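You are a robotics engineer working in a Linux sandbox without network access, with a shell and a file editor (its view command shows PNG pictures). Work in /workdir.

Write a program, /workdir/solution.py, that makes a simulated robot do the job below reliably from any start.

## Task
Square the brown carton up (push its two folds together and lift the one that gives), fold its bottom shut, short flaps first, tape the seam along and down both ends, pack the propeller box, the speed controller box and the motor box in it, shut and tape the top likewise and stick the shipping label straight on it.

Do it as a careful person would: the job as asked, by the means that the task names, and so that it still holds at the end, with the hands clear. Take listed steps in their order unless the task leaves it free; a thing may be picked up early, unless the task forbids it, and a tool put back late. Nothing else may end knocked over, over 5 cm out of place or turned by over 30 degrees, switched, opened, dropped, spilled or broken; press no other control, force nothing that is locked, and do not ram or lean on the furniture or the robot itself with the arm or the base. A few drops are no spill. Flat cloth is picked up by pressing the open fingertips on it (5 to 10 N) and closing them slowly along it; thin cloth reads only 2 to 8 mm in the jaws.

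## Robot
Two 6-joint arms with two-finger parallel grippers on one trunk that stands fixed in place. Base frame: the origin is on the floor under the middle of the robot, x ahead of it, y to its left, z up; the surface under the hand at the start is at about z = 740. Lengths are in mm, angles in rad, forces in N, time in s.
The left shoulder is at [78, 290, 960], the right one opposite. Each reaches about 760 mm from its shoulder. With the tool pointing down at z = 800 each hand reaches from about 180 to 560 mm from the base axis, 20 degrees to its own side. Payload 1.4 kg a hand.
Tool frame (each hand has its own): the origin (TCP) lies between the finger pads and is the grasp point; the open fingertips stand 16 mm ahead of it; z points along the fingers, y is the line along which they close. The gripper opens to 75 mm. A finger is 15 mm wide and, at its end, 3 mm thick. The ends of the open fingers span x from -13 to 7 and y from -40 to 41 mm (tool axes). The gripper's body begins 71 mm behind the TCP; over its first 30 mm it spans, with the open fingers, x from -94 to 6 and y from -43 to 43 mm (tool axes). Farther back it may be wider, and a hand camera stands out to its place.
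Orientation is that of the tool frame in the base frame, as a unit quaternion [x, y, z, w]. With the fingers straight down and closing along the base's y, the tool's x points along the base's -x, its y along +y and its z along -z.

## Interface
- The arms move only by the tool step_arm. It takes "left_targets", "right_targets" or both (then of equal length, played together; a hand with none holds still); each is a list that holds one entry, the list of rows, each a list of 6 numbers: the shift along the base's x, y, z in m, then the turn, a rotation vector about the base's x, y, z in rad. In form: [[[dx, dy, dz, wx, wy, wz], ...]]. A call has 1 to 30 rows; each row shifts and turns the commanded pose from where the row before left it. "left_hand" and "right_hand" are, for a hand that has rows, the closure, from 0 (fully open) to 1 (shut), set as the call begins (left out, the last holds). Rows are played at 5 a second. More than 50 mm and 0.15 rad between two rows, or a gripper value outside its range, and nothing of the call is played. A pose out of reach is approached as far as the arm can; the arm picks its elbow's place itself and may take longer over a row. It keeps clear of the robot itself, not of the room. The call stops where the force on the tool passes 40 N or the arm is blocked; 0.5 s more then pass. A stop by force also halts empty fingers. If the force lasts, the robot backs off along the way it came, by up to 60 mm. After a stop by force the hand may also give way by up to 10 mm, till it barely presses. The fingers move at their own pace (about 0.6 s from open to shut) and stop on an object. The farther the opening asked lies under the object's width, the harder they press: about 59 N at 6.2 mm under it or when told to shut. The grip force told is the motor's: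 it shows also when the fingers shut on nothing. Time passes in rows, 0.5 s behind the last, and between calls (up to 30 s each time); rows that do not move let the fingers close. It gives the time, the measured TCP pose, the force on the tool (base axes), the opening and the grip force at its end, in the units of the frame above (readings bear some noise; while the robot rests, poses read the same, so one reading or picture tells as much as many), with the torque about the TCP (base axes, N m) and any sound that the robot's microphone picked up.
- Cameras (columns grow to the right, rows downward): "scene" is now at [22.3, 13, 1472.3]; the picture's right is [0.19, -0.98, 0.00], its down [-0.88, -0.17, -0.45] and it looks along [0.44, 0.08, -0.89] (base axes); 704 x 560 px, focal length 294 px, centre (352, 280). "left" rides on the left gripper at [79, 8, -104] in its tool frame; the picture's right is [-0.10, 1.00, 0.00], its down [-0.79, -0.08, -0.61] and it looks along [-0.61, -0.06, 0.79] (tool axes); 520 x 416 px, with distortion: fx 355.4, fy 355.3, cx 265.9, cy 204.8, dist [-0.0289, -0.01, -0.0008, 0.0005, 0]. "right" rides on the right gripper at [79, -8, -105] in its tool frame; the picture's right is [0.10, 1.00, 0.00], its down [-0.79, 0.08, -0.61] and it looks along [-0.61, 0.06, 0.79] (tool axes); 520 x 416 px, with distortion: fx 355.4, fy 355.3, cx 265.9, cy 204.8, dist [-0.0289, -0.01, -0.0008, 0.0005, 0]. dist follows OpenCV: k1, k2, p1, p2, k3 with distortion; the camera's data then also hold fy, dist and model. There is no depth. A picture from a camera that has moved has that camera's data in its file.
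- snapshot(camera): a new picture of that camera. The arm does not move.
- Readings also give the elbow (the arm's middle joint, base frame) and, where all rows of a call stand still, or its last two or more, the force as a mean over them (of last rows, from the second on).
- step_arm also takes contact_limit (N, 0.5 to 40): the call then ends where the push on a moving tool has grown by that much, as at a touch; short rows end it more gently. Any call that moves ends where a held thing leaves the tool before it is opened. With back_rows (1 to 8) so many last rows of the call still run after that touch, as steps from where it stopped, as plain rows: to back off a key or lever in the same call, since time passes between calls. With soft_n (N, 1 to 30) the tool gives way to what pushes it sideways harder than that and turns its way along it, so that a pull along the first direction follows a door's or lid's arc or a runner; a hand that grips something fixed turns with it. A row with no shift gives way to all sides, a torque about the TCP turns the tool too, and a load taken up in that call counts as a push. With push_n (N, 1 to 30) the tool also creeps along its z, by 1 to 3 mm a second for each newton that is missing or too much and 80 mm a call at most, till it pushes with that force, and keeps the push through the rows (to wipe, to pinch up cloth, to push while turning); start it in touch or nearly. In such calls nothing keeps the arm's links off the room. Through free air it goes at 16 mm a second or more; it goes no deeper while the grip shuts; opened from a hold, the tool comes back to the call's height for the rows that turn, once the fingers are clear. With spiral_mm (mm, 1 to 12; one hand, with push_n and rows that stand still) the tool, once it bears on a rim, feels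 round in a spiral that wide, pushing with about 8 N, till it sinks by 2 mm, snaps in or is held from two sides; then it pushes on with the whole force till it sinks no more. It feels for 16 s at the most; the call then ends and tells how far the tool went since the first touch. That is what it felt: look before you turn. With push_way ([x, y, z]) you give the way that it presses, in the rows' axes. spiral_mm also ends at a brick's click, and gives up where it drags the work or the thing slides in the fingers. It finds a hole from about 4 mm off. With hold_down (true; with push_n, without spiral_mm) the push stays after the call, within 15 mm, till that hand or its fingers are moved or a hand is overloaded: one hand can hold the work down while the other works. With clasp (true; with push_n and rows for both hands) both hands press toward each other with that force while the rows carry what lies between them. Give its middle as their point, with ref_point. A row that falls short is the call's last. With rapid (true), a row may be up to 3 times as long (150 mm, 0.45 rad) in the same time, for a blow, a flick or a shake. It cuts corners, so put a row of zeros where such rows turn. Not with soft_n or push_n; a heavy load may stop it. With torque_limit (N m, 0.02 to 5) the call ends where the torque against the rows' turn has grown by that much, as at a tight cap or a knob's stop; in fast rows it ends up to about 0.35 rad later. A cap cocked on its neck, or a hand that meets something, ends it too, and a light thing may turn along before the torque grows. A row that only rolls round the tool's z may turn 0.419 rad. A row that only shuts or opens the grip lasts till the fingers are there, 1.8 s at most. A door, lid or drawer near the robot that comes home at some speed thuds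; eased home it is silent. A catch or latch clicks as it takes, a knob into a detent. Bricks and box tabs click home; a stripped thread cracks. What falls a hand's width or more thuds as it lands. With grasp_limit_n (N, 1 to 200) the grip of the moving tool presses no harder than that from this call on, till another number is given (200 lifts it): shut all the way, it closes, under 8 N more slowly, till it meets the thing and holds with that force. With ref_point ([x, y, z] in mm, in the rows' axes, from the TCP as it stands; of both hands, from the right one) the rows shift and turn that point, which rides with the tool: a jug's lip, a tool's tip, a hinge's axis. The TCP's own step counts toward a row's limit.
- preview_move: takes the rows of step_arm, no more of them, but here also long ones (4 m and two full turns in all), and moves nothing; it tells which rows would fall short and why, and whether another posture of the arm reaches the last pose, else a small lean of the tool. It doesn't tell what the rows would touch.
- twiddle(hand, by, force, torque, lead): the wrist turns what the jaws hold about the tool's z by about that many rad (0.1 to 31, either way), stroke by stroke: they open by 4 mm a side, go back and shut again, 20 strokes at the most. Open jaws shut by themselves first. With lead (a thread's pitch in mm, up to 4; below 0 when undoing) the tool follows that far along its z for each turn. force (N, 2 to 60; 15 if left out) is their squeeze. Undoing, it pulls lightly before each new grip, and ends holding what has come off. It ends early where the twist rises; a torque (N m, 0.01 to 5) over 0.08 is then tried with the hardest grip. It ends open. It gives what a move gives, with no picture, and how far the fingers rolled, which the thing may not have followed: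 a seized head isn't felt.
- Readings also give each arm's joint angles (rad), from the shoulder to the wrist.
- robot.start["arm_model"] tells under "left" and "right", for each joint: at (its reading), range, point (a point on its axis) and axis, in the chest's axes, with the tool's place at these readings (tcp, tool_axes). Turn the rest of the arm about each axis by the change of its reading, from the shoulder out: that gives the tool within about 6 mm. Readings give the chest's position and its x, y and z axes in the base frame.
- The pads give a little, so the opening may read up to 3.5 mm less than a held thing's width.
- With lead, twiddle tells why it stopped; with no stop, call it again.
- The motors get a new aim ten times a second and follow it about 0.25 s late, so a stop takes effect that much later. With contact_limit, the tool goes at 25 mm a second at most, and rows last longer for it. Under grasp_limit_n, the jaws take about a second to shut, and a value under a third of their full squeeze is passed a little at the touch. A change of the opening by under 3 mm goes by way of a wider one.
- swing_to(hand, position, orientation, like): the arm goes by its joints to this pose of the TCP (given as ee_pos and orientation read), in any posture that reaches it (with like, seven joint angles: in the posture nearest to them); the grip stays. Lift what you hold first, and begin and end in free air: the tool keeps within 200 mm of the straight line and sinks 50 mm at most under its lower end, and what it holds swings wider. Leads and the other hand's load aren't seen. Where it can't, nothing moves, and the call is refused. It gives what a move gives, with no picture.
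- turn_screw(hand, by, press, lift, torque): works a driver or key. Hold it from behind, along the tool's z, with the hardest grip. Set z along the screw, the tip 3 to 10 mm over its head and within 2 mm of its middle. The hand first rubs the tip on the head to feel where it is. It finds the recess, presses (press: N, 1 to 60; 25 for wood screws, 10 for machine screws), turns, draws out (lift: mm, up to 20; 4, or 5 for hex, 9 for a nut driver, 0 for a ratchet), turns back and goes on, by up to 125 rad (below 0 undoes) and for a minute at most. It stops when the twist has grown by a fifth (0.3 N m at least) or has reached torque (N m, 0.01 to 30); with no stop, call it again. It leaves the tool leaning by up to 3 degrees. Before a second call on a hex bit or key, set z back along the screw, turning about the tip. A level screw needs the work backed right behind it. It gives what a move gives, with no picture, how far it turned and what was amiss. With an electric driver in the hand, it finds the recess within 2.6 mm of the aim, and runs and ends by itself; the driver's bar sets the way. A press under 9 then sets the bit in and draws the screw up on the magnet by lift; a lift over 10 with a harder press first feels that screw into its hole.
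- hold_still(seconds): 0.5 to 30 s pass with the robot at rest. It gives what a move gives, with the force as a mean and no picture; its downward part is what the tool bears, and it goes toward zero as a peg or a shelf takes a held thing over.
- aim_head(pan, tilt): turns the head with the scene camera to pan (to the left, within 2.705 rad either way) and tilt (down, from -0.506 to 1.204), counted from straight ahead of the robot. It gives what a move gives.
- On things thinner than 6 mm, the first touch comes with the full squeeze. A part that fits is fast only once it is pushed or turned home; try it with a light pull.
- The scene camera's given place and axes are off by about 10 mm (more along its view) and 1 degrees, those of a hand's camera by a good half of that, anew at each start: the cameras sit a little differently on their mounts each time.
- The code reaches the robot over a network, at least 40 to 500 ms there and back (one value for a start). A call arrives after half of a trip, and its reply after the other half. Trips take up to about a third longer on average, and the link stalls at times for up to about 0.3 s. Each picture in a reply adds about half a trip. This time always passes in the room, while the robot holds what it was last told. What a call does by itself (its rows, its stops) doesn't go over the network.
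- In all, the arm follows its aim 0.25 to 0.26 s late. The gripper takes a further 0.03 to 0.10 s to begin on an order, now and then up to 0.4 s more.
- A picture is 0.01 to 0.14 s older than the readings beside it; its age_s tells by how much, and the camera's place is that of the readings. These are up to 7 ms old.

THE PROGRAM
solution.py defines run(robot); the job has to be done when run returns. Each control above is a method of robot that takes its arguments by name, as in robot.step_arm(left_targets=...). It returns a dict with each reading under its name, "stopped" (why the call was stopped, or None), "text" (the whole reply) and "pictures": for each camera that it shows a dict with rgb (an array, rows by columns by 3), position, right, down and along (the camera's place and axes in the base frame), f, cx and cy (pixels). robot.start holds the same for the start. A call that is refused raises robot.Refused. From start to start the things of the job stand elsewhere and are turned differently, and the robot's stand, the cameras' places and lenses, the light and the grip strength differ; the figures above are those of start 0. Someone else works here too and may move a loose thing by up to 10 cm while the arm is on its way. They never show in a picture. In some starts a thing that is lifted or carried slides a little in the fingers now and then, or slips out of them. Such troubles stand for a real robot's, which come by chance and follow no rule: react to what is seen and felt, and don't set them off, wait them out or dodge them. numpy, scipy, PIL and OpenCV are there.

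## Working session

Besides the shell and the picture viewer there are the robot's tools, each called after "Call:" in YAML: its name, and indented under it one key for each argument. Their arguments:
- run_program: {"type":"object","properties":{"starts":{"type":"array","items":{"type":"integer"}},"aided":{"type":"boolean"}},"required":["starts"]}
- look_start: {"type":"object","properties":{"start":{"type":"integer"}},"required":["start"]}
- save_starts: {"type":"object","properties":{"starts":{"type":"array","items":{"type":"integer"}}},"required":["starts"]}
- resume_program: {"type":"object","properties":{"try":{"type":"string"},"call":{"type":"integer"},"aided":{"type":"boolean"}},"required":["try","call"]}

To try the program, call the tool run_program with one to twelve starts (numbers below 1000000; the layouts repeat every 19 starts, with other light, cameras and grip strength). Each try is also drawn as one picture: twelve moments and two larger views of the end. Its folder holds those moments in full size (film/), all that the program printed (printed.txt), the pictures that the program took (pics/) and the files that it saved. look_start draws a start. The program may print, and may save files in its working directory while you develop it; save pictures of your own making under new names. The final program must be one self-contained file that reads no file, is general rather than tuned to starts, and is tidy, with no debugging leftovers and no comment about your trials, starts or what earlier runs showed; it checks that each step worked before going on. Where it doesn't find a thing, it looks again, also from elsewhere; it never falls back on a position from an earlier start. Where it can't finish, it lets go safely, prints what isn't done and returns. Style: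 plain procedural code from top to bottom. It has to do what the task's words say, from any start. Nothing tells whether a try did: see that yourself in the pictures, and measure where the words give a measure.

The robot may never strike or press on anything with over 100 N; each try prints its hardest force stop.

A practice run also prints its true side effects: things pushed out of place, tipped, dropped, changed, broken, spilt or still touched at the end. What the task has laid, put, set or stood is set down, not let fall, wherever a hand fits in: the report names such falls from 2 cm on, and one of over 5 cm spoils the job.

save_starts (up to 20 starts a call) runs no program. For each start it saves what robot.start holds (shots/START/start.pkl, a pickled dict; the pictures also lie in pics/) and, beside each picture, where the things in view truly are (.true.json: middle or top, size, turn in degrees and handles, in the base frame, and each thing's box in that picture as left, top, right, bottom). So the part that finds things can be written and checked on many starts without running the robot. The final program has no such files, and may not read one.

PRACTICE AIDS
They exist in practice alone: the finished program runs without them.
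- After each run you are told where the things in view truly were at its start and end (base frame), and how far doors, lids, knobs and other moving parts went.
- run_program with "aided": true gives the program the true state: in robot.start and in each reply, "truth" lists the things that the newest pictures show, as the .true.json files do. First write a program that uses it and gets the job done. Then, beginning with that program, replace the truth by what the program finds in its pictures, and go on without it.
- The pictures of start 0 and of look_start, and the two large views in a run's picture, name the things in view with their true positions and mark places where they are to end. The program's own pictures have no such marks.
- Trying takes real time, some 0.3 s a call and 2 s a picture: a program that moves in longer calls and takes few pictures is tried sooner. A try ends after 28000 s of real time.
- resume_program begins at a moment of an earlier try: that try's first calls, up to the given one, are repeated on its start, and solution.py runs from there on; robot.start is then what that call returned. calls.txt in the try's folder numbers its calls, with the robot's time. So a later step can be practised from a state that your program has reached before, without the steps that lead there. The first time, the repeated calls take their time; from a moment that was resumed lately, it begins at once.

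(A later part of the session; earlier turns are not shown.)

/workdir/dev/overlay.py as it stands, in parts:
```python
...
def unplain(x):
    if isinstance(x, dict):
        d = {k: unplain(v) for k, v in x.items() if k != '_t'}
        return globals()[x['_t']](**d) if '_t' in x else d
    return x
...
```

```bash
cd /workdir && cat dev/lib2.py; cat dev/edge.py
```

```text
import cv2, pickle, json
np.set_printoptions(precision=1,suppress=True,linewidth=200)
HANDS=('left','right')
_out=open('out.txt','w')
def log(*a): print(*a,file=_out,flush=True)
KP=np.array([80,80,80,10,10,10.]); DRAG=np.array([.2,1.0,.9,1.0,.9,.9])*DEG
TIP=np.array([-3,0,16.]); ZERO=np.zeros(3); G=np.array([0,0,-9.81])
class S: pass
def rv(R): return Rot.from_matrix(R).as_rotvec()
def rm(w): return Rot.from_rotvec(w).as_matrix()
def frame(z,x=None,y=None):
    z=np.array(z,float); z/=np.linalg.norm(z)
    if x is not None:
        x=np.array(x,float); x-=z*(x@z); x/=np.linalg.norm(x); return np.c_[x,np.cross(z,x),z]
    y=np.array(y,float); y-=z*(y@z); y/=np.linalg.norm(y); return np.c_[np.cross(y,z),y,z]
def torque(h,q,point,F):
    p,R,pts,ax=chain(h,q); return (np.cross(p+R@point-pts,F)*ax).sum(1)/1000
def grav(h,q):
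    p,R,pts,ax=chain(h,q); t=np.zeros(6)
    for m,c,n in [(1.24,(pts[1]+pts[2])/2,2),(0.85,(pts[2]+pts[3])/2,3),(0.46,(pts[3]+pts[4])/2,4),(0.35,pts[4],5),(0.75,pts[4]+70*R[:,2],6)]:
        t[:n]+=(np.cross(c-pts[:n],m*G)*ax[:n]).sum(1)/1000
    return t
def truefk(h,q,F=ZERO):
    m=S.cal[h]; mass,com=S.load[h]
    t=grav(h,q)+torque(h,q,com,mass*G)-torque(h,q,S.ref[h],F)
    p,R=fk(h,q+m['off']+m['flex']*t); Rb=rm(m['base'][3:]); b=np.array([60,-300*SIDE[h],960])
    return Rb@(p-b)+b+m['base'][:3],Rb@R
def solve(h,p,R,F=ZERO):
    p=p-R@S.ref[h]; pa,Ra=p,R
    for _ in range(3):
        q,mg=ik(h,pa,Ra); pt,Rt=truefk(h,q,F); pa=pa+p-pt; Ra=R@Rt.T@Ra
    return ik(h,pa,Ra)
def joints(h): return q6(S.r[h+'_joint angles'])
def where(h):
    p,R=truefk(h,joints(h),S.goal[h][2]); return p+R@S.ref[h],R
def init(robot,start=0):
    S.robot=robot; S.r=robot.start; S.log=[]; S.truth={t['name']:t for t in robot.start.get('truth',[])}
    S.cal={h:{k:np.array(v) for k,v in DEVCAL[start][h].items()} for h in HANDS}
    S.load={h:(0,ZERO) for h in HANDS}; S.ref={h:ZERO for h in HANDS}; S.goal={h:(0,0,ZERO) for h in HANDS}
    S.qc={}; S.qd={}; S.lag={}; S.trim={}
    for h in HANDS: resync(h)
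    S.log.append(('start',{},{k:v for k,v in S.r.items() if k not in('pictures','text')},dict(S.qc)))
def save(): 
    st={k:getattr(S,k) for k in ('load','ref','goal','qc','qd','lag','trim','Rg','mem') if hasattr(S,k)}
    S.log[-1]=S.log[-1]+(pickle.dumps(st),)
def restore(path,n):
    for k,v in pickle.loads(pickle.load(open(path,'rb'))[n][-1]).items(): setattr(S,k,v)
def resync(h):
    S.qc[h]=joints(h); S.qd[h]=joints(h); S.lag[h]=np.zeros(6); S.trim[h]=np.zeros(6); S.goal[h]=(0,0,ZERO); S.goal[h]=(*where(h),ZERO)
def ref(h,point):
    p,R,F=S.goal[h]; S.goal[h]=(p+R@(point-S.ref[h]),R,F); S.ref[h]=np.array(point,float)
def call(name,**kw):
    r=getattr(S.robot,name)(**kw)
    if 'left_ee_pos' in r: S.r=r
    if r.get('heard'): log('      HEARD',r['heard'])
    for l in r.get('text','').split('\n'):
        if 'out of reach' in l or 'leant' in l: log('      !!',l.replace('out of reach, approached as far as the arm can',''))
    S.log.append((name,kw,{k:v for k,v in r.items() if k!='pictures'},dict(S.qc))); save()
    pickle.dump(S.log,open('log.pkl','wb'))
    return r
def felt(h):
    q=joints(h); mass,com=S.load[h]; t=KP*(S.qc[h]-q-DRAG*S.lag[h])+torque(h,q,com,mass*G)
    A=np.array([torque(h,q,S.ref[h],e) for e in np.eye(3)]).T; w=1/np.array([.3,1.2,1.2,.2,.2,.2])
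    return np.linalg.lstsq(A*w[:,None],t*w,rcond=None)[0]
def show(h,tag=''):
    p,R=where(h); pg,Rg,F=S.goal[h]
    log('%3d %5.0f'%(len(S.log)-1,S.r['time']),tag,h[0],pg.round(0),'e',p-pg,rv(R@Rg.T)/DEG,'push',felt(h),'w%.0f'%S.r[h+'_width'],(S.r['stopped'] or '')[:90])
def command(h,q,F):
    S.lag[h]=np.clip(S.lag[h]+(q-S.qd[h])/(.25*DEG),-1,1); S.qd[h]=q; mass,com=S.load[h]
    return q+DRAG*S.lag[h]+S.trim[h]+(torque(h,q,S.ref[h],F)-torque(h,q,com,mass*G))/KP
def play(paths,tag='',quiet=False,still=1,jstep=9,**kw):
    n=max(len(v) for v in paths.values()); fine={h:[] for h in paths}; prev={h:(S.qd[h],v[0][1]) for h,v in paths.items()}
    for i in range(n):
        nxt={h:v[min(i,len(v)-1)] for h,v in paths.items()}; m=int(max(np.abs(nxt[h][0]-prev[h][0]).max() for h in paths)/jstep)+1
        for h in paths: fine[h]+=[tuple(a+(b-a)*(k+1)/m for a,b in zip(prev[h],nxt[h])) for k in range(m)]
        prev=nxt
    paths=fine; n=len(fine[h])+still
    cmds={h:[S.qc[h]]+[command(h,*v[min(i,len(v)-1)]) for i in range(n)] for h,v in paths.items()}
    seq={h:[c[0]] for h,c in cmds.items()}
    for i in range(n):
        m=1
        for h,c in cmds.items():
            a,b=fk(h,c[i]),fk(h,c[i+1]); m=max(m,int(np.ceil(max(np.linalg.norm(a[0]-b[0])/46,np.linalg.norm(rv(a[1]@b[1].T))/.14))))
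        for h,c in cmds.items(): seq[h]+=[c[i]+(c[i+1]-c[i])*(k+1)/m for k in range(m)]
    n=len(seq[h])-1
    for i in range(0,n,30):
        a={}
        for h,c in seq.items():
            c=[np.clip(q,LO+.01,HI-.01) for q in c[i:i+31]]; P=[fk(h,q) for q in c]; S.qc[h]=c[-1]
            a[h+'_targets']=[[[float(x) for x in np.r_[(p1-p0)/1000,rv(R1@R0.T)]] for (p0,R0),(p1,R1) in zip(P,P[1:])]]
        r=call('step_arm',**a,**kw)
        if r['stopped']:
            for h in HANDS: show(h,tag); resync(h)
            save(); return r['stopped']
    if not quiet:
        for h in paths: show(h,tag)
def full(h,g,cur):
    return (cur[0] if g[0] is None else np.array(g[0],float),cur[1] if len(g)<2 or g[1] is None else g[1],np.array(g[2],float) if len(g)>2 else ZERO)
def go(step=30,astep=0.11,fstep=2.,**kw):
    goals={h:kw.pop(h) for h in HANDS if h in kw}; goals={h:(g if isinstance(g,list) else [g]) for h,g in goals.items()}
    paths={h:[] for h in goals}; worst={h:(9,0) for h in goals}
    for k in range(max(len(g) for g in goals.values())):
        nxt={h:full(h,g[min(k,len(g)-1)],S.goal[h]) for h,g in goals.items()}
        n=int(max(1,*[np.ceil(max(np.linalg.norm(nxt[h][0]-S.goal[h][0])/step,np.linalg.norm(rv(nxt[h][1]@S.goal[h][1].T))/astep,np.linalg.norm(nxt[h][2]-S.goal[h][2])/fstep)) for h in goals]))
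        for h in goals:
            (p0,R0,F0),(p1,R1,F1)=S.goal[h],nxt[h]; w=rv(R1@R0.T)
            for t in np.arange(1,n+1)/n:
                F=F0+(F1-F0)*t; q,mg=solve(h,p0+(p1-p0)*t,rm(w*t)@R0,F); paths[h].append((q,F))
                if mg<worst[h][0]: worst[h]=(mg,q)
            S.goal[h]=nxt[h]
    for h,(mg,q) in worst.items():
        if mg<0: log('   !! unreachable',h,round(mg,2),q/DEG)
    return play(paths,**kw)
def jgo(step=40,astep=0.13,**kw):
    goals={h:kw.pop(h) for h in HANDS if h in kw}; paths={}
    for h,g in goals.items():
        S.goal[h]=g=full(h,g,S.goal[h]); q0=S.qd[h]; q1,mg=solve(h,*g)
        if mg<0: log('   !! unreachable',h,round(mg,2),q1/DEG)
        P=[fk(h,q0+(q1-q0)*t) for t in np.linspace(0,1,9)]
        n=int(1+8*max(max(np.linalg.norm(a[0]-b[0])/step,np.linalg.norm(rv(a[1]@b[1].T))/astep) for a,b in zip(P,P[1:])))
        paths[h]=[(q0+(q1-q0)*(i+1)/n,g[2]) for i in range(n)]
    return play(paths,**kw)
def grip(h,c,n=4,**kw): return play({h:[(S.qd[h],S.goal[h][2])]},still=n,tag='grip',**{h+'_hand':c},**kw)
def snap(cam,name=None):
    r=call('snapshot',camera=cam); p=dict(r['pictures'][cam])
    if name:
        cv2.imwrite(name+'.png',p['rgb'][:,:,::-1]); d={k:(v.tolist() if hasattr(v,'tolist') else v) for k,v in p.items() if k!='rgb'}
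        json.dump(d,open(name+'.json','w'))
    S.truth={t['name']:t for t in r.get('truth',[])}
    return p
def tr(*keys):
    out=[]
    for n,t in S.truth.items():
        if any(k in n+'$' for k in keys):
            n=n.replace('brown carton ','').replace(' flap','')
            out.append('%s=%s'%(n,t['now']) if 'now' in t else '%s %s y%s t%s'%(n,t.get('centre',t.get('top')),t.get('yaw'),t.get('tilt')))
    log('    T:','; '.join(sorted(out)))
CAMP={'left':np.array([79,8,-104.]),'right':np.array([79,-8,-105.])}
def truecam(h,c):
    """correct a hand picture's pose with the calibration"""
    p0,R0=fk(h,joints(h)); p1,R1=truefk(h,joints(h),S.goal[h][2]); m=S.cal[h]['cam']; c=dict(c)
    c['position']=p1+R1@(R0.T@(np.array(c['position'])-p0)+m[:3])
    for k in ('right','down','along'): c[k]=R1@rm(m[3:])@R0.T@np.array(c[k])
    return c
def snap(cam,name=None):
    r=call('snapshot',camera=cam); p=dict(r['pictures'][cam])
    if cam in HANDS: p=truecam(cam,p)
    else:
        m=np.array(DEVCAL[0]['scene']); p['position']=np.array(p['position'])+m[:3]
        for k in ('right','down','along'): p[k]=rm(m[3:])@np.array(p[k])
    if name:
        cv2.imwrite(name+'.png',p['rgb'][:,:,::-1]); d={k:(v.tolist() if hasattr(v,'tolist') else v) for k,v in p.items() if k!='rgb'}
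        json.dump(d,open(name+'.json','w'))
    S.truth={t['name']:t for t in r.get('truth',[])}
    return p
def aimcam(h,target,look,dist,x):
    """tool pose whose camera looks along look at target from dist; x: rough direction of the tool's x"""
    a=np.array([-0.61,-0.06*-SIDE[h],0.79]); R=frame(look,x=x)@frame(a,x=[1,0,0]).T
    return np.array(target,float)-dist*np.array(look)/np.linalg.norm(look)-R@CAMP[h]+R@S.ref[h],R
def aimcam(h,target,look,dist):
    a=np.array([-0.61,0.06*SIDE[h],0.79]); best=(-9,); look=np.array(look)/np.linalg.norm(look)
    for r in np.arange(0,360,10)*DEG:
        R=frame(look,x=[.01,.02,1])@Rz(r)@frame(a,x=[1,0,0]).T; p=np.array(target,float)-dist*look-R@CAMP[h]
        m=min(ik(h,p,R)[1],.35)-.02*np.abs(ik(h,p,R)[0]-S.qd[h]).sum()
        if m>best[0]: best=(m,p+R@S.ref[h],R)
    return best[1:]
ROLLER=np.array([143,-50,0.]); HANDLE=np.array([-38,-16.5,0.])
def gunpose():
    t=S.truth['red tape gun']; return np.array(t['centre'],float),Rz(t['yaw']*DEG)
def upright(lam,yaw=0): return Rz(yaw*DEG)@Rx(-lam*DEG)@np.array([[0,0,-1],[0,-1,0],[-1,0,0.]]).T
def others():
    log('    O:',[ {k:v for k,v in t.items() if k not in('box','foot_top_z')} for n,t in S.truth.items() if 'tape' in n and 'gun' not in n])
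def park_gun():
    R=Rz(10*DEG)@DOWN
    jgo(right=([340,-466,860],R),right_hand=.3)
    go(right=([340,-466,785],),step=12); grip('right',1)
    go(right=[([340,-466,805],),([290,-640,805],Rz(40*DEG)@DOWN),([290,-640,783],)],step=20); grip('right',.3)
    go(right=([290,-640,880],),still=3); snap('right'); 
def take_gun(kap=10,mass=.35):
    c,G0=gunpose(); R=G0@Ry(-kap*DEG)@Rz(np.pi)@DOWN; p=c+G0@HANDLE; ref('right',ZERO)
    jgo(right=(p+[0,0,110],R),right_hand=.4)
    go(right=(p+[0,0,2],),step=12,still=3); snap('right','grasp0'); grip('right',1); snap('right','grasp1'); c,G0=gunpose()
    p,R=where('right'); S.Rg=G0.T@R; ref('right',R.T@(c+G0@ROLLER-p)); S.load['right']=(mass,R.T@(c+G0@[20,0,0]-p))
    log('gun in hand',S.ref['right'],rv(S.Rg@(Ry(-kap*DEG)@Rz(np.pi)@DOWN).T)/DEG)
    go(right=(S.goal['right'][0]+[0,0,110],),step=20,still=3)
def guncheck():
    t=S.truth.get('red tape gun'); p,R=where('right'); Gm=R@S.Rg.T
    if t: log('    gun true-est',np.array(t['centre'])-(p-Gm@ROLLER))
def RL(a): return Rx(-a*DEG)@DOWN
def RR(a): return Rx(a*DEG)@DOWN
def lean(yaw,pitch,roll=0): return Rz(yaw*DEG)@Ry(-pitch*DEG)@Rz(roll*DEG)@DOWN
def T(n): return S.truth.get('brown carton '+n if n else 'brown carton')
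def look(n=None,*keys):
    snap('scene',n); tr(*(keys or ('wall','carton$')))
def down(z=-1): return np.array([0,0,z*1.])
from scipy.optimize import least_squares
DRY=False
LYING=Rz(-90*DEG)
def believe(p=None,R=None,wall=None,flaps=None):
    m=S.mem
    if p is not None: m['p']=np.array(p,float)
    if R is not None: m['R']=R
    if wall is not None: m['wall']=wall
    if flaps is not None:
        for k,v in flaps.items(): m['flaps'][k]=v
def see(name=None,cams=('scene',)):
    m=S.mem; tt={}
    if DRY: return
    for c in cams: snap(c,name and name+(c[0] if c!='scene' else '')); tt.update(S.truth)
    S.truth=tt; idx=[]; cs=[]
    for i,n in enumerate(PARTS):
        t=T('' if i==0 else n)
        if t:
            idx.append(i); cs.append(t['centre'])
            if i>3: m['flaps'][i-4]=t['now']
            elif i: m['wall']=180-t['now'] if i==2 else t['now']
    def res(x): return np.r_[(carton(m['p']+x[:3],rm(x[3:]/100)@m['R'],m['wall'],m['flaps']).mean(1)[idx]-cs).ravel(),x*.01]
    x=least_squares(res,np.zeros(6)).x; r=np.abs(res(x)[:-6]).max(initial=0); m['p']=m['p']+x[:3]; m['R']=rm(x[3:]/100)@m['R']; R=m['R']
    log('    C:',m['p'],'yaw %.1f'%(np.arctan2(R[0,0],-R[1,0])/DEG),'up',(np.arcsin(np.clip(R[2],-1,1))/DEG),'wall',m['wall'],'flaps',' '.join('%.0f%s'%(f,'' if i+4 in idx else '?') for i,f in enumerate(m['flaps'])),'res %.1f'%r)
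    save()
def begin(robot,path=None,n=0):
    S.mem={'p':np.array([365,-150,746.]),'R':LYING,'wall':2,'flaps':np.zeros(8)}; init(robot)
    if path: restore('/workdir/runs/%s_start0/log.pkl'%path,n)
def arc(k,t,r,s,off=1.8):
    """point on the outer face of flap k (0-3 bottom, 4-7 top; front,right,back,left) at angle t, radius r, s along its hinge from the middle; and the inward push"""
    m=S.mem; f=m['flaps'].copy(); f[k]=t; V=carton(m['p'],m['R'],m['wall'],f)[4+k]
    d,u,n=[(V[i]-V[0])/np.linalg.norm(V[i]-V[0]) for i in (4,2,1)]
    return (V[0]+V[5])/2+s*d+r*u+off*n,-n
UP=np.array([0,0,1.])
def yawof(R):
    X=R[:,0]*(1 if R[1,0]<0 else -1); return np.arctan2(X[0],-X[1])/DEG
def sidetool(h,yaw,th,lam,flip):
    n=np.array([0,SIDE[h]*1.,0]); d=Ry(-th*DEG)@-UP; z=d*np.cos(lam*DEG)+n*np.sin(lam*DEG); x=(n*np.cos(lam*DEG)-d*np.sin(lam*DEG))*flip
    return Rz(yaw*DEG)@np.c_[x,np.cross(z,x),z]
def turn(c1,yaw1,off,lift,F=6,name='t'):
    """quarter turn about +y; off: grip point from the middle (x ahead, z up) before the turn"""
    m=S.mem; c0,R0=m['p'].copy(),m['R']; y0=yawof(R0); ref('left',np.array([-8,0,16.])); ref('right',np.array([-8,0,16.])); c1=np.array(c1,float)
    def body(t,dz=0):
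        u=np.clip(t/90,0,1); yaw=y0+(yaw1-y0)*u*u; c=c0+(c1-c0)*u; c[2]=np.interp(t,[0,10,30,50,75,90],[c0[2],*lift,c1[2]])+dz
        return c,yaw,Rz(yaw*DEG)@Ry(t*DEG)
    def pose(h,t,out=0,f=0,dz=0,fz=0):
        c,yaw,Q=body(t,dz); n=Q[:,1]*SIDE[h]
        R=sidetool(h,yaw,56-t*.85,50,-1) if h=='right' else sidetool(h,yaw,67-t,50,-1)
        return c+Q@[off[0],0,off[1]]-(108.6+out)*n,R,f*n+fz*UP
    def both(*a,**k): return {h:pose(h,*a,**k) for h in HANDS}
    def bel(t): c,yaw,Q=body(t); believe(p=c,R=Q@Rz(-y0*DEG)@R0)
    jgo(**both(0,45,dz=70),left_hand=.3,right_hand=.3); go(**both(0,12),step=20,still=2)
    go(**both(0,0,1),step=4,still=2); go(**both(0,0,F),still=2); see(name+'0'); tips()
    for a,b in ((0,30),(30,60),(60,90)):
        bel(b); go(**{h:[pose(h,t,0,F,dz=8*(t>0),fz=.4) for t in range(a+10,b+1,10)] for h in HANDS},step=12,astep=.06,jstep=.03,still=1,quiet=True); see(name+str(b)); tips()
    go(**both(90,0,F,fz=-1),step=4,still=2); see(); go(**both(90,0,0)); go(**both(90,15),step=6); see(name+'e')

def tips():
    m=S.mem; o=[]
    for h in HANDS:
        p,R=where(h); V=carton(m['p'],m['R'],m['wall'])[3 if h=='left' else 1]; d,u,n=[(V[i]-V[0])/np.linalg.norm(V[i]-V[0]) for i in (4,2,1)]; c=(V[1]+V[7])/2
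        for s in (1,-1): o.append(np.array([d,u,n])@(p+R[:,1]*s*(S.r[h+'_width']/2+1.5)-c))
    log('      tips',*o)
MID=np.array([-.5,0,16.])
def onflap(k,t,r,s,R,f=0,back=0,w=0):
    p,n=arc(k,t,r,s); return p-n*(7.5*abs(R[:,0]@n)+(3+w/2)*abs(R[:,1]@n)+back),R,f*n
def endtool(h,yaw,lam,pitch,flip=-1):
    """leans outward by lam over the end of the carton; flip -1: camera outward"""
    return sidetool(h,yaw,pitch,lam,flip)
def tool(yaw,pitch,lat=0,roll=0): return Rz(yaw*DEG)@Ry(-pitch*DEG)@Rx(lat*DEG)@Rz(roll*DEG)@DOWN
def pinchfold(k,top,back,name='p'):
    m=S.mem; ref('left',ZERO); t0=m['flaps'][k]; near=arc(k,0,0,0)[0][0]<m['p'][0]; yaw=yawof(m['R']); c=arc(k,0,0,10)[0][1]>arc(k,0,0,0)[0][1]
    def at(t,f=0,out=0,tq=0):
        R=sidetool('left',yaw,-t if near else t,74,-1); return arc(k,t,50,85 if c else -85,0)[0]-out*R[:,2],R,-f*UP
    jgo(left=at(t0,0,75),left_hand=.55); go(left=at(t0),step=10,still=2); see(name+'0'); grip('left',1); go(left=at(t0,9))
    for a,b in ((t0,20),(20,40),(40,top)):
        believe(flaps={k:b}); go(left=[at(t,9) for t in np.linspace(a,b,4)[1:]],astep=.04,still=2); see(name+'%d'%b)
    believe(flaps={k:back}); go(left=[at(t,f) for t,f in zip(np.linspace(top,back,4)[1:],(6,3,1))],astep=.06); grip('left',.7); go(left=at(back,0,70),step=10); see(name+'e')
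def axes():
    m=S.mem; yaw=yawof(m['R']); return m['p'].copy(),yaw,Rz(yaw*DEG)[:,0],Rz(yaw*DEG)[:,1]
def holdflaps(s=65,lam=50,flip=-1,F=14,ks=(0,2)):
    m=S.mem; c,yaw,W,L=axes(); ref('left',MID); R=sidetool('left',yaw,0,lam,flip); z0=c[2]+48+7.5*np.sin(lam*DEG)
    def at(t,dz=0,f=0): return np.r_[(c+s*L)[:2],z0+55*np.cos(t*DEG)+1.8*np.sin(t*DEG)+dz],R,-f*UP
    jgo(left=at(36,60),left_hand=0); go(left=at(36,3),step=10,still=2); see('h0')
    for t in (45,55,65,75,90):
        believe(flaps={k:t for k in ks}); g=71.8-55*np.sin(t*DEG)+1.8*np.cos(t*DEG)
        go(left=at(t,0,F*np.sin(t*DEG)),left_hand=float(1-2*g/75),step=6,still=2); see('h%d'%t)

def lowest(p,R):
    m=S.mem; return carton(p,R,m['wall'],m['flaps'])[...,2].min()
def pinch(k,R,name=None):
    m=S.mem; ref('left',ZERO); t=m['flaps'][k]; c=arc(k,0,0,10)[0][1]>arc(k,0,0,0)[0][1]; p=arc(k,t,50,85 if c else -85,0)[0]
    jgo(left=(p-75*R[:,2],R),left_hand=.5); go(left=(p,R),step=10,still=2); grip('left',1); see(name)
    return m['R'].T@(p-m['p']),m['R'].T@R
def pinchturn(k,c1,yaw1,name='u',lam=74):
    m=S.mem; c0,R0=m['p'].copy(),m['R']; y0=yawof(R0); a,B=pinch(k,sidetool('left',y0,90,lam,-1),name+'0'); S.load['left']=(.085,B.T@-a)
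    def body(t,gap):
        u=t/90; R=Rz((y0+(yaw1-y0)*u)*DEG)@Ry(t*DEG)@Rz(-y0*DEG)@R0; p=np.r_[c0[:2]+(np.array(c1)-c0[:2])*u,0]; p[2]=740+gap-lowest(p,R); return p,R
    def at(t,gap): p,R=body(t,gap); return p+R@a,R@B
    go(left=at(0,20),step=8,still=2); see(name+'1')
    for t0 in (0,30,60):
        believe(*body(t0+30,20)); go(left=[at(t0+t,20) for t in (10,20,30)],step=15,astep=.07,jstep=.08); see(name+'%d'%(t0+30))
    believe(*body(90,0)); go(left=at(90,-3),step=5,still=2); S.load['left']=(0,ZERO); go(left=at(90,-1),still=1); see(); grip('left',.6)
    p,R,F=S.goal['left']; go(left=(p-70*R[:,2],),step=10); see(name+'e')
import numpy as np, cv2
from scipy.optimize import least_squares
from kin import *
from viz import load, project, ray, onplane
def rv(R): return Rot.from_matrix(R).as_rotvec()
def rm(w): return Rot.from_rotvec(w).as_matrix()
CUBE=np.array([[x,y,z] for x in (0,1) for y in (0,1) for z in (0,1)],float)
EDGES=np.array([(a,b) for a in range(8) for b in range(a) if np.abs(CUBE[a]-CUBE[b]).sum()==1])
def slab(o,a,b,c): return np.array(o,float)+CUBE@np.array([a,b,c],float)
def carton_slabs(open_=2*DEG,flaps=np.zeros(8),T=3.6,FL=71.6,FS=71.6,IN=3.0):
    """frame: origin in the middle of the front wall's inner face, X left->right, Y bottom->top, Z inward."""
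    e=np.array([140*np.cos(open_),0,140*np.sin(open_)]); A=np.array([-105.,0,0]); B=-A; Y=np.array([0,1.,0])
    out=[]; fl=[]
    for k,(p,q) in enumerate(((A,B),(B,B+e),(B+e,A+e),(A+e,A))):
        d=(q-p)/np.linalg.norm(q-p); n=np.cross(Y,d); H=44 if k%2 else 48
        out.append(slab(p-H*Y,q-p,2*H*Y,T*n))
        for j,s in enumerate((-1,1)):
            a=flaps[4*j+k]; u=s*Y*np.cos(a)-n*np.sin(a); w=n*np.cos(a)+s*Y*np.sin(a)
            fl.append(slab(p+IN*d+s*H*Y+T/2*n-T/2*w,q-p-2*IN*d,u*(FS if k%2 else FL),T*w))
    return np.array(out+fl[0::2]+fl[1::2])
def outline(c,slabs,gap=7):
    """silhouette samples: slab index, weights of its corners, outward image normal"""
    uv=project(c,slabs); h,w=c['rgb'].shape[:2]; mask=np.zeros((2*h,2*w),np.uint8)
    for s in uv: cv2.fillConvexPoly(mask,np.round(cv2.convexHull(((s+.25)*2).astype(np.float32))*16).astype(np.int32),1,shift=4)
    mask=cv2.morphologyEx(mask,cv2.MORPH_CLOSE,np.ones((3,3)))
    I,Wt,N=[],[],[]
    for i,s in enumerate(uv):
        hull=cv2.convexHull(s.astype(np.float32),returnPoints=False)[:,0]; mid=s.mean(0)
        for a,b in zip(hull,np.roll(hull,1)):
            d=s[b]-s[a]; l=np.linalg.norm(d); m=int(l/gap)
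            if m<1: continue
            n=np.array([d[1],-d[0]])/l; n*=np.sign(n@(s[a]-mid)); t=(np.arange(m)+.5)/m
            wt=np.zeros((m,8)); wt[:,a]=1-t; wt[:,b]=t
            I+=[i]*m; Wt.append(wt); N+=[n]*m
    I,Wt,N=np.array(I),np.vstack(Wt),np.array(N)
    p=project(c,np.einsum('nk,nkj->nj',Wt,slabs[I])); ok=(p>3).all(1)&(p<[w-4,h-4]).all(1)
    for d in (1.0,2.5,5):
        x=np.clip(np.round((p+d*N+.25)*2).astype(int),0,[2*w-1,2*h-1]); ok&=mask[x[:,1],x[:,0]]==0
    return I[ok],Wt[ok],N[ok],p[ok]
def prep(c):
    im=c['rgb'].astype(np.float32); s=im[::4,::4].reshape(-1,3); l=s.sum(1)
    ch=np.log((s[:,[0,2]]+4)/(s[:,1:2]+4)); ok=(l>np.percentile(l,60))&(np.abs(ch[:,0]-ch[:,1])<0.3)
    white=np.median(s[ok],0); c['im']=im/white
def find_edges(c,p,N,reach):
    t=np.arange(-reach-4,reach+4.1,.5); q=(p[:,None]+t[None,:,None]*N[:,None]).astype(np.float32)
    v=cv2.remap(c['im'],q[...,0],q[...,1],cv2.INTER_LINEAR,borderValue=0)
    v=cv2.GaussianBlur(v,(5,1),1.0,sigmaY=0.01)
    br=(v[...,0]-v[...,2])/(v[...,0]+v[...,2]+.1); lum=v[...,2]
    g=lum[:,9:-7]-lum[:,7:-9]
    inside=np.maximum(br[:,2:-14],br[:,:-16]); ok=(inside>.13)&(inside<.42)&(np.abs(br[:,14:-2])<.09)&(lum[:,14:-2]>.45)
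    sc=np.where(ok,g,0)*(1-.5*np.abs(t[8:-8])/reach); k=np.clip(sc.argmax(1),1,sc.shape[1]-2); r=np.arange(len(p))
    a,b,d=g[r,k-1],g[r,k],g[r,k+1]; off=np.clip(.5*(a-d)/np.minimum(a-2*b+d,-1e-6),-1,1)
    return p+(t[8:-8][k]+.5*off)[:,None]*N,sc[r,k]>.05
def moved(c,x):
    R=rm(x[3:]); d=dict(c); d['position']=c['position']+x[:3]
    for k in ('right','down','along'): d[k]=R@c[k]
    return d
```

```bash
cd /workdir && for s in 1 4; do echo == $s; cat runs/042_start$s/out.txt | cut -c1-200 | tail -32; done; ls runs/042_start1 runs/042_start1/views
```

```text
== 1
  28   53 <module> l [469.  99. 881.] e [-1.6  0.1 -0.3] [0.6 0.6 0.3] F [0.4 0.3 0.7] w75
  31   61 <module> l [389. 263. 919.] e [-2.9  2.1 -2.5] [ 0.6  1.3 -0.4] F [ 0.3 -0.5  0.5] w75
  33   68 <module> l [348.  44. 919.] e [ 1.8 -0.6 -3. ] [-0.1  0.1  0.4] F [-0.5  0.2  0.4] w75
  35   72 <module> l [576. 255. 926.] e [-0.7  1.2  2.9] [-0.1 -0.2 -0. ] F [ 0.5 -0.6 -0.8] w75
  37   76 rest l [ 329.  324. 1000.] e [ 0.4  1.6 -1.2] [ 0.4 -0.1 -0.1] F [-0.3 -0.5  0.8] w75
  38   81 <module> r [ 387. -224.  936.] e [ 1.1  0.6 -1. ] [-0.1 -0.3  0.2] F [-0.3 -0.4  0.2] w75
  40   85 <module> r [ 374. -257.  950.] e [ 0.4 -1.3 -0.4] [-0.2 -0.2 -0. ] F [-0.8  0.5  0.7] w75
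  42   88 <module> r [ 299. -294.  916.] e [-0.2  1.1  0. ] [ 0.9 -0.3 -0.1] F [-1.4  0.3  1.4] w75
  44   90 <module> r [ 339. -212.  870.] e [ 0.4 -0.5 -3. ] [ 0.6 -0.2 -0.1] F [-2.8  0.4  1.4] w75
  46   94 <module> r [ 352. -118.  884.] e [ 0.6 -0.1  0.4] [ 0.7 -0.3 -0.2] F [-0.6  0.2  0.4] w75
  48   98 <module> r [ 502. -262.  912.] e [-2.1 -1.2 -5. ] [-0.   0.9 -0.1] F [0.  0.5 1.8] w75
  51  105 <module> r [ 468. -113.  907.] e [-1.3 -2.9 -1.4] [-0.4  0.5 -0.6] F [0.1 0.6 0.3] w75
  53  108 <module> r [ 322. -116.  914.] e [-0.2 -1.8 -1.1] [ 0.  -0.1 -0.1] F [-1.1  0.   1.2] w75
  55  111 <module> r [ 341. -196.  889.] e [-1.8 -0.  -0.2] [ 0.1 -0.2  0.5] F [ 4.   2.7 -4. ] w75
  57  114 <module> r [ 349. -252.  919.] e [-2.  -0.7 -3.2] [-0.   0.5  0.2] F [ 0.3  0.7 -0.2] w75
  59  118 <module> r [ 312. -317.  882.] e [-2.1  2.  -3.2] [ 0.2  1.  -0.3] F [-1.2 -0.1  0.8] w75
  61  121 <module> r [ 450. -349.  952.] e [-1.1 -1.1  1.7] [ 0.3  0.5 -0.5] F [ 0.7  0.8 -0.7] w75
  64  129 <module> r [ 522. -449.  880.] e [ 1.2 -1.7  2. ] [-0.2 -0.6  0. ] F [-0.4  0.6  0.2] w75
  66  136 <module> r [345.  13. 870.] e [-0.6 -0.9 -6.6] [-0.5  0.5 -0.5] F [-0.3 -0.5  1.4] w75
  68  140 rest r [ 294. -435. 1000.] e [-3.6 -0.4 -2.2] [-0.1  0.6  0.2] F [0.4 0.6 1.2] w75
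  70  142 <module> r [ 354. -435. 1000.] e [-2.5 -0.4 -2.5] [ 0.2  0.4 -0.7] F [0.2 0.6 1.2] w75
  71  143 settle r [ 354. -435. 1000.] e [-0.4 -1.3 -0.2] [-0.3  0.3  0.5] F [0.1 0.2 0.1] w75
[ 0.5  0.8 -1.4  0.9  0.7 -0.5]
[0.3 0.9 0.3 1.  1.  0.9]  [-0.03, -0.11, 0.06]
right_width: 75.1
right_gripper_force: 0.1
right_joint angles: [-0.386, 0.161, 0.0, 1.644, 1.19, 1.632, 0.113]
right_elbow: [118.0, -323.1, 1221.0]
chest position: [-0.0, -0.2, 959.9]
chest axes: [[1.0, 0.0, 0.0], [0.0, 1.0, 0.0], [0.0, 0.0, 1.0]]
head pan, tilt: [-0.302, 1.08]
every row is in reach
== 4
  36   65 <module> l [472.  48. 902.] e [-0.6  0.5 -1.3] [ 0.2  0.  -0.1] F [-0.   0.1  0. ] w75
  38   70 rest l [ 329.  324. 1000.] e [-2.6 -1.  -0.6] [-0.5  0.6  0.2] F [ 0.4 -0.   0.1] w75
  39   74 <module> r [ 300. -267.  908.] e [-0.5 -2.7 -1.6] [-0.4  0.3 -0.4] F [-0.   1.2  1.2] w75
  41   78 <module> r [ 266. -232.  888.] e [ 1.8 -1.8  0.6] [ 0.1 -0.7 -0.7] F [-0.2  1.4 -1.6] w75
  43   81 <module> r [ 219. -187.  902.] e [-2.1 -3.1 -1.4] [-0.7  0.6 -0.1] F [0.  0.9 1.6] w75
  45   84 <module> r [ 292. -151.  867.] e [-1.8 -0.5 -0.9] [-0.1  0.4 -0.2] F [0.4 0.1 0.5] w75
  47   88 <module> r [ 385. -239.  967.] e [ 0.1  0.5 -0. ] [ 0.2  0.4 -0.1] F [ 0.2 -0.  -0.2] w75
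  49   91 <module> r [ 311. -328.  952.] e [-0.9 -0.3 -0.3] [-0.6 -0.7  0.7] F [ 0.8  0.9 -0.8] w75
  51   93 <module> r [ 326. -391.  895.] e [-1.  -0.6  0.7] [ 0.  -0.3  0.5] F [ 1.   0.5 -0.7] w75
  54  101 <module> r [ 270. -423.  944.] e [-4.3  1.3  0.1] [-0.   0.5  0.3] F [ 0.7  0.2 -0.5] w75
  56  104 <module> r [ 363. -340.  901.] e [ 0.7 -1.3 -0.9] [-0.7 -0.7 -0. ] F [-0.6 -0.   0.2] w75
  58  107 <module> r [ 384. -236.  911.] e [-0.2 -1.7  1.9] [-0.2  0.2  0.3] F [ 0.   0.6 -0.1] w75
  60  110 <module> r [ 255. -317.  990.] e [-0.3  2.3  0.5] [ 0.6 -0.6  0.2] F [ 1.4 -2.4 -3.2] w75
  62  114 <module> r [ 293. -206.  982.] e [ 0.2 -0.  -5.5] [-0.7  0.4  0.2] F [-1.2 -0.2  1.2] w75
  64  118 <module> r [ 407. -521.  919.] e [ 2.1 -0.7  0.3] [-0.  -0.9 -0.4] F [-0.3  0.4  0.5] w75
  66  124 <module> r [282. -47. 870.] e [ 0.7 -0.1 -0.6] [ 0.3  0.2 -0.4] F [-0.6  0.5 -0.8] w75
  68  127 rest r [ 294. -435. 1000.] e [-3.3 -1.8  0.9] [-0.3  0.5  0.2] F [ 0.9  0.7 -0.8] w75
  70  130 <module> r [ 354. -435. 1000.] e [-3.5  0.2 -1.8] [ 0.3  1.  -0.7] F [0.6 0.2 0.7] w75
  71  131 settle r [ 354. -435. 1000.] e [ 3.8 -1.5  2.1] [-0.1 -1.1  0.7] F [-0.3  0.4 -0.8] w75
  72  132 settle r [ 354. -435. 1000.] e [-2.9  1.3 -0.9] [-0.2  0.7 -0.5] F [ 0.1 -0.6  0.2] w75
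  73  133 settle r [ 354. -435. 1000.] e [ 2.5  0.7 -1.2] [ 0.2 -0.5  0.4] F [-0.7 -0.1  0.8] w75
  74  134 settle r [ 354. -435. 1000.] e [-1.4 -0.9  1.1] [-0.4  0.6  0.4] F [ 0.5 -0.2 -0.8] w75
[-0.2  0.8 -0.8  0.4  0.4 -0.6]
[0.3 0.9 0.5 0.9 1.  1.1] -0.01, -0.05, 0.09]
right_width: 74.9
right_gripper_force: 0.0
right_joint angles: [-0.384, 0.162, 0.0, 1.635, 1.203, 1.637, 0.113]
right_elbow: [118.0, -322.9, 1221.1]
chest position: [-0.3, -0.1, 959.9]
chest axes: [[1.0, 0.0, 0.0], [0.0, 1.0, 0.0], [0.0, 0.0, 1.0]]
head pan, tilt: [-0.298, 1.082]
every row is in reach
runs/042_start1:
calls.txt
film
film.png
log.pkl
out.txt
pics
printed.txt
solution.py
views

runs/042_start1/views:
0003_scene.pkl
0005_left.pkl
0007_left.pkl
0009_left.pkl
0011_left.pkl
0013_left.pkl
0015_left.pkl
0017_left.pkl
0019_left.pkl
0021_left.pkl
0023_left.pkl
0025_left.pkl
0027_left.pkl
0029_left.pkl
0032_left.pkl
0034_left.pkl
0036_left.pkl
0039_right.pkl
0041_right.pkl
0043_right.pkl
0045_right.pkl
0047_right.pkl
0049_right.pkl
0052_right.pkl
0054_right.pkl
0056_right.pkl
0058_right.pkl
0060_right.pkl
0062_right.pkl
0065_right.pkl
0067_right.pkl
0069_scene.pkl
```

```bash
cd /workdir && cat > dev/off.py <<'EOF'
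"""offline: exec src + overlay in this namespace, load dumped views"""
import glob, os, sys, pickle
os.makedirs('/tmp/off', exist_ok=True); os.chdir('/tmp/off')
exec(compile(''.join(open(f).read() for f in sorted(glob.glob('/workdir/src/*.py')) + ['/workdir/dev/overlay.py']), 'src', 'exec'))
def load(path, setworld=True):
    d = pickle.load(open(path, 'rb')); v = SimpleNamespace(**d['view']); v.rgb = cv2.imdecode(d['png'], 1); v.truth = d['truth']; v.path = path
    v.world = d['world']
    if setworld: vars(world).update(vars(unplain(d['world'])))
    if 'prepare' in globals(): prepare(v)
    return v
def views(run, cam=''): return sorted(glob.glob('/workdir/runs/%s/views/*%s.pkl' % (run, cam)))
def mont(ims, cols, path='/tmp/m.png', w=None):
    if w: ims = [cv2.resize(i, (w, int(w * i.shape[0] / i.shape[1])), interpolation=cv2.INTER_AREA if w < i.shape[1] else cv2.INTER_CUBIC) for i in ims]
    H, W = max(i.shape[0] for i in ims), max(i.shape[1] for i in ims); out = np.zeros((H * -(-len(ims) // cols), W * cols, 3), np.uint8)
    for k, i in enumerate(ims): out[k // cols * H:k // cols * H + i.shape[0], k % cols * W:k % cols * W + i.shape[1]] = i
    cv2.imwrite(path, out[..., ::-1])
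S8 = (1, 2, 4, 6, 9, 12, 14, 18)
EOF
cat > /tmp/t.py <<'EOF'
exec(open('/workdir/dev/off.py').read())
mont([load(views('042_start%d' % s, 'scene')[0]).rgb for s in (1,2,4,6,9,12)], 3, w=660)
mont([load(p).rgb for p in views('042_start4', 'left')[::2] + views('042_start4', 'right')[1::2]], 5, '/tmp/m2.png', w=390)
EOF
python3 /tmp/t.py
```

```text
(no output)
```

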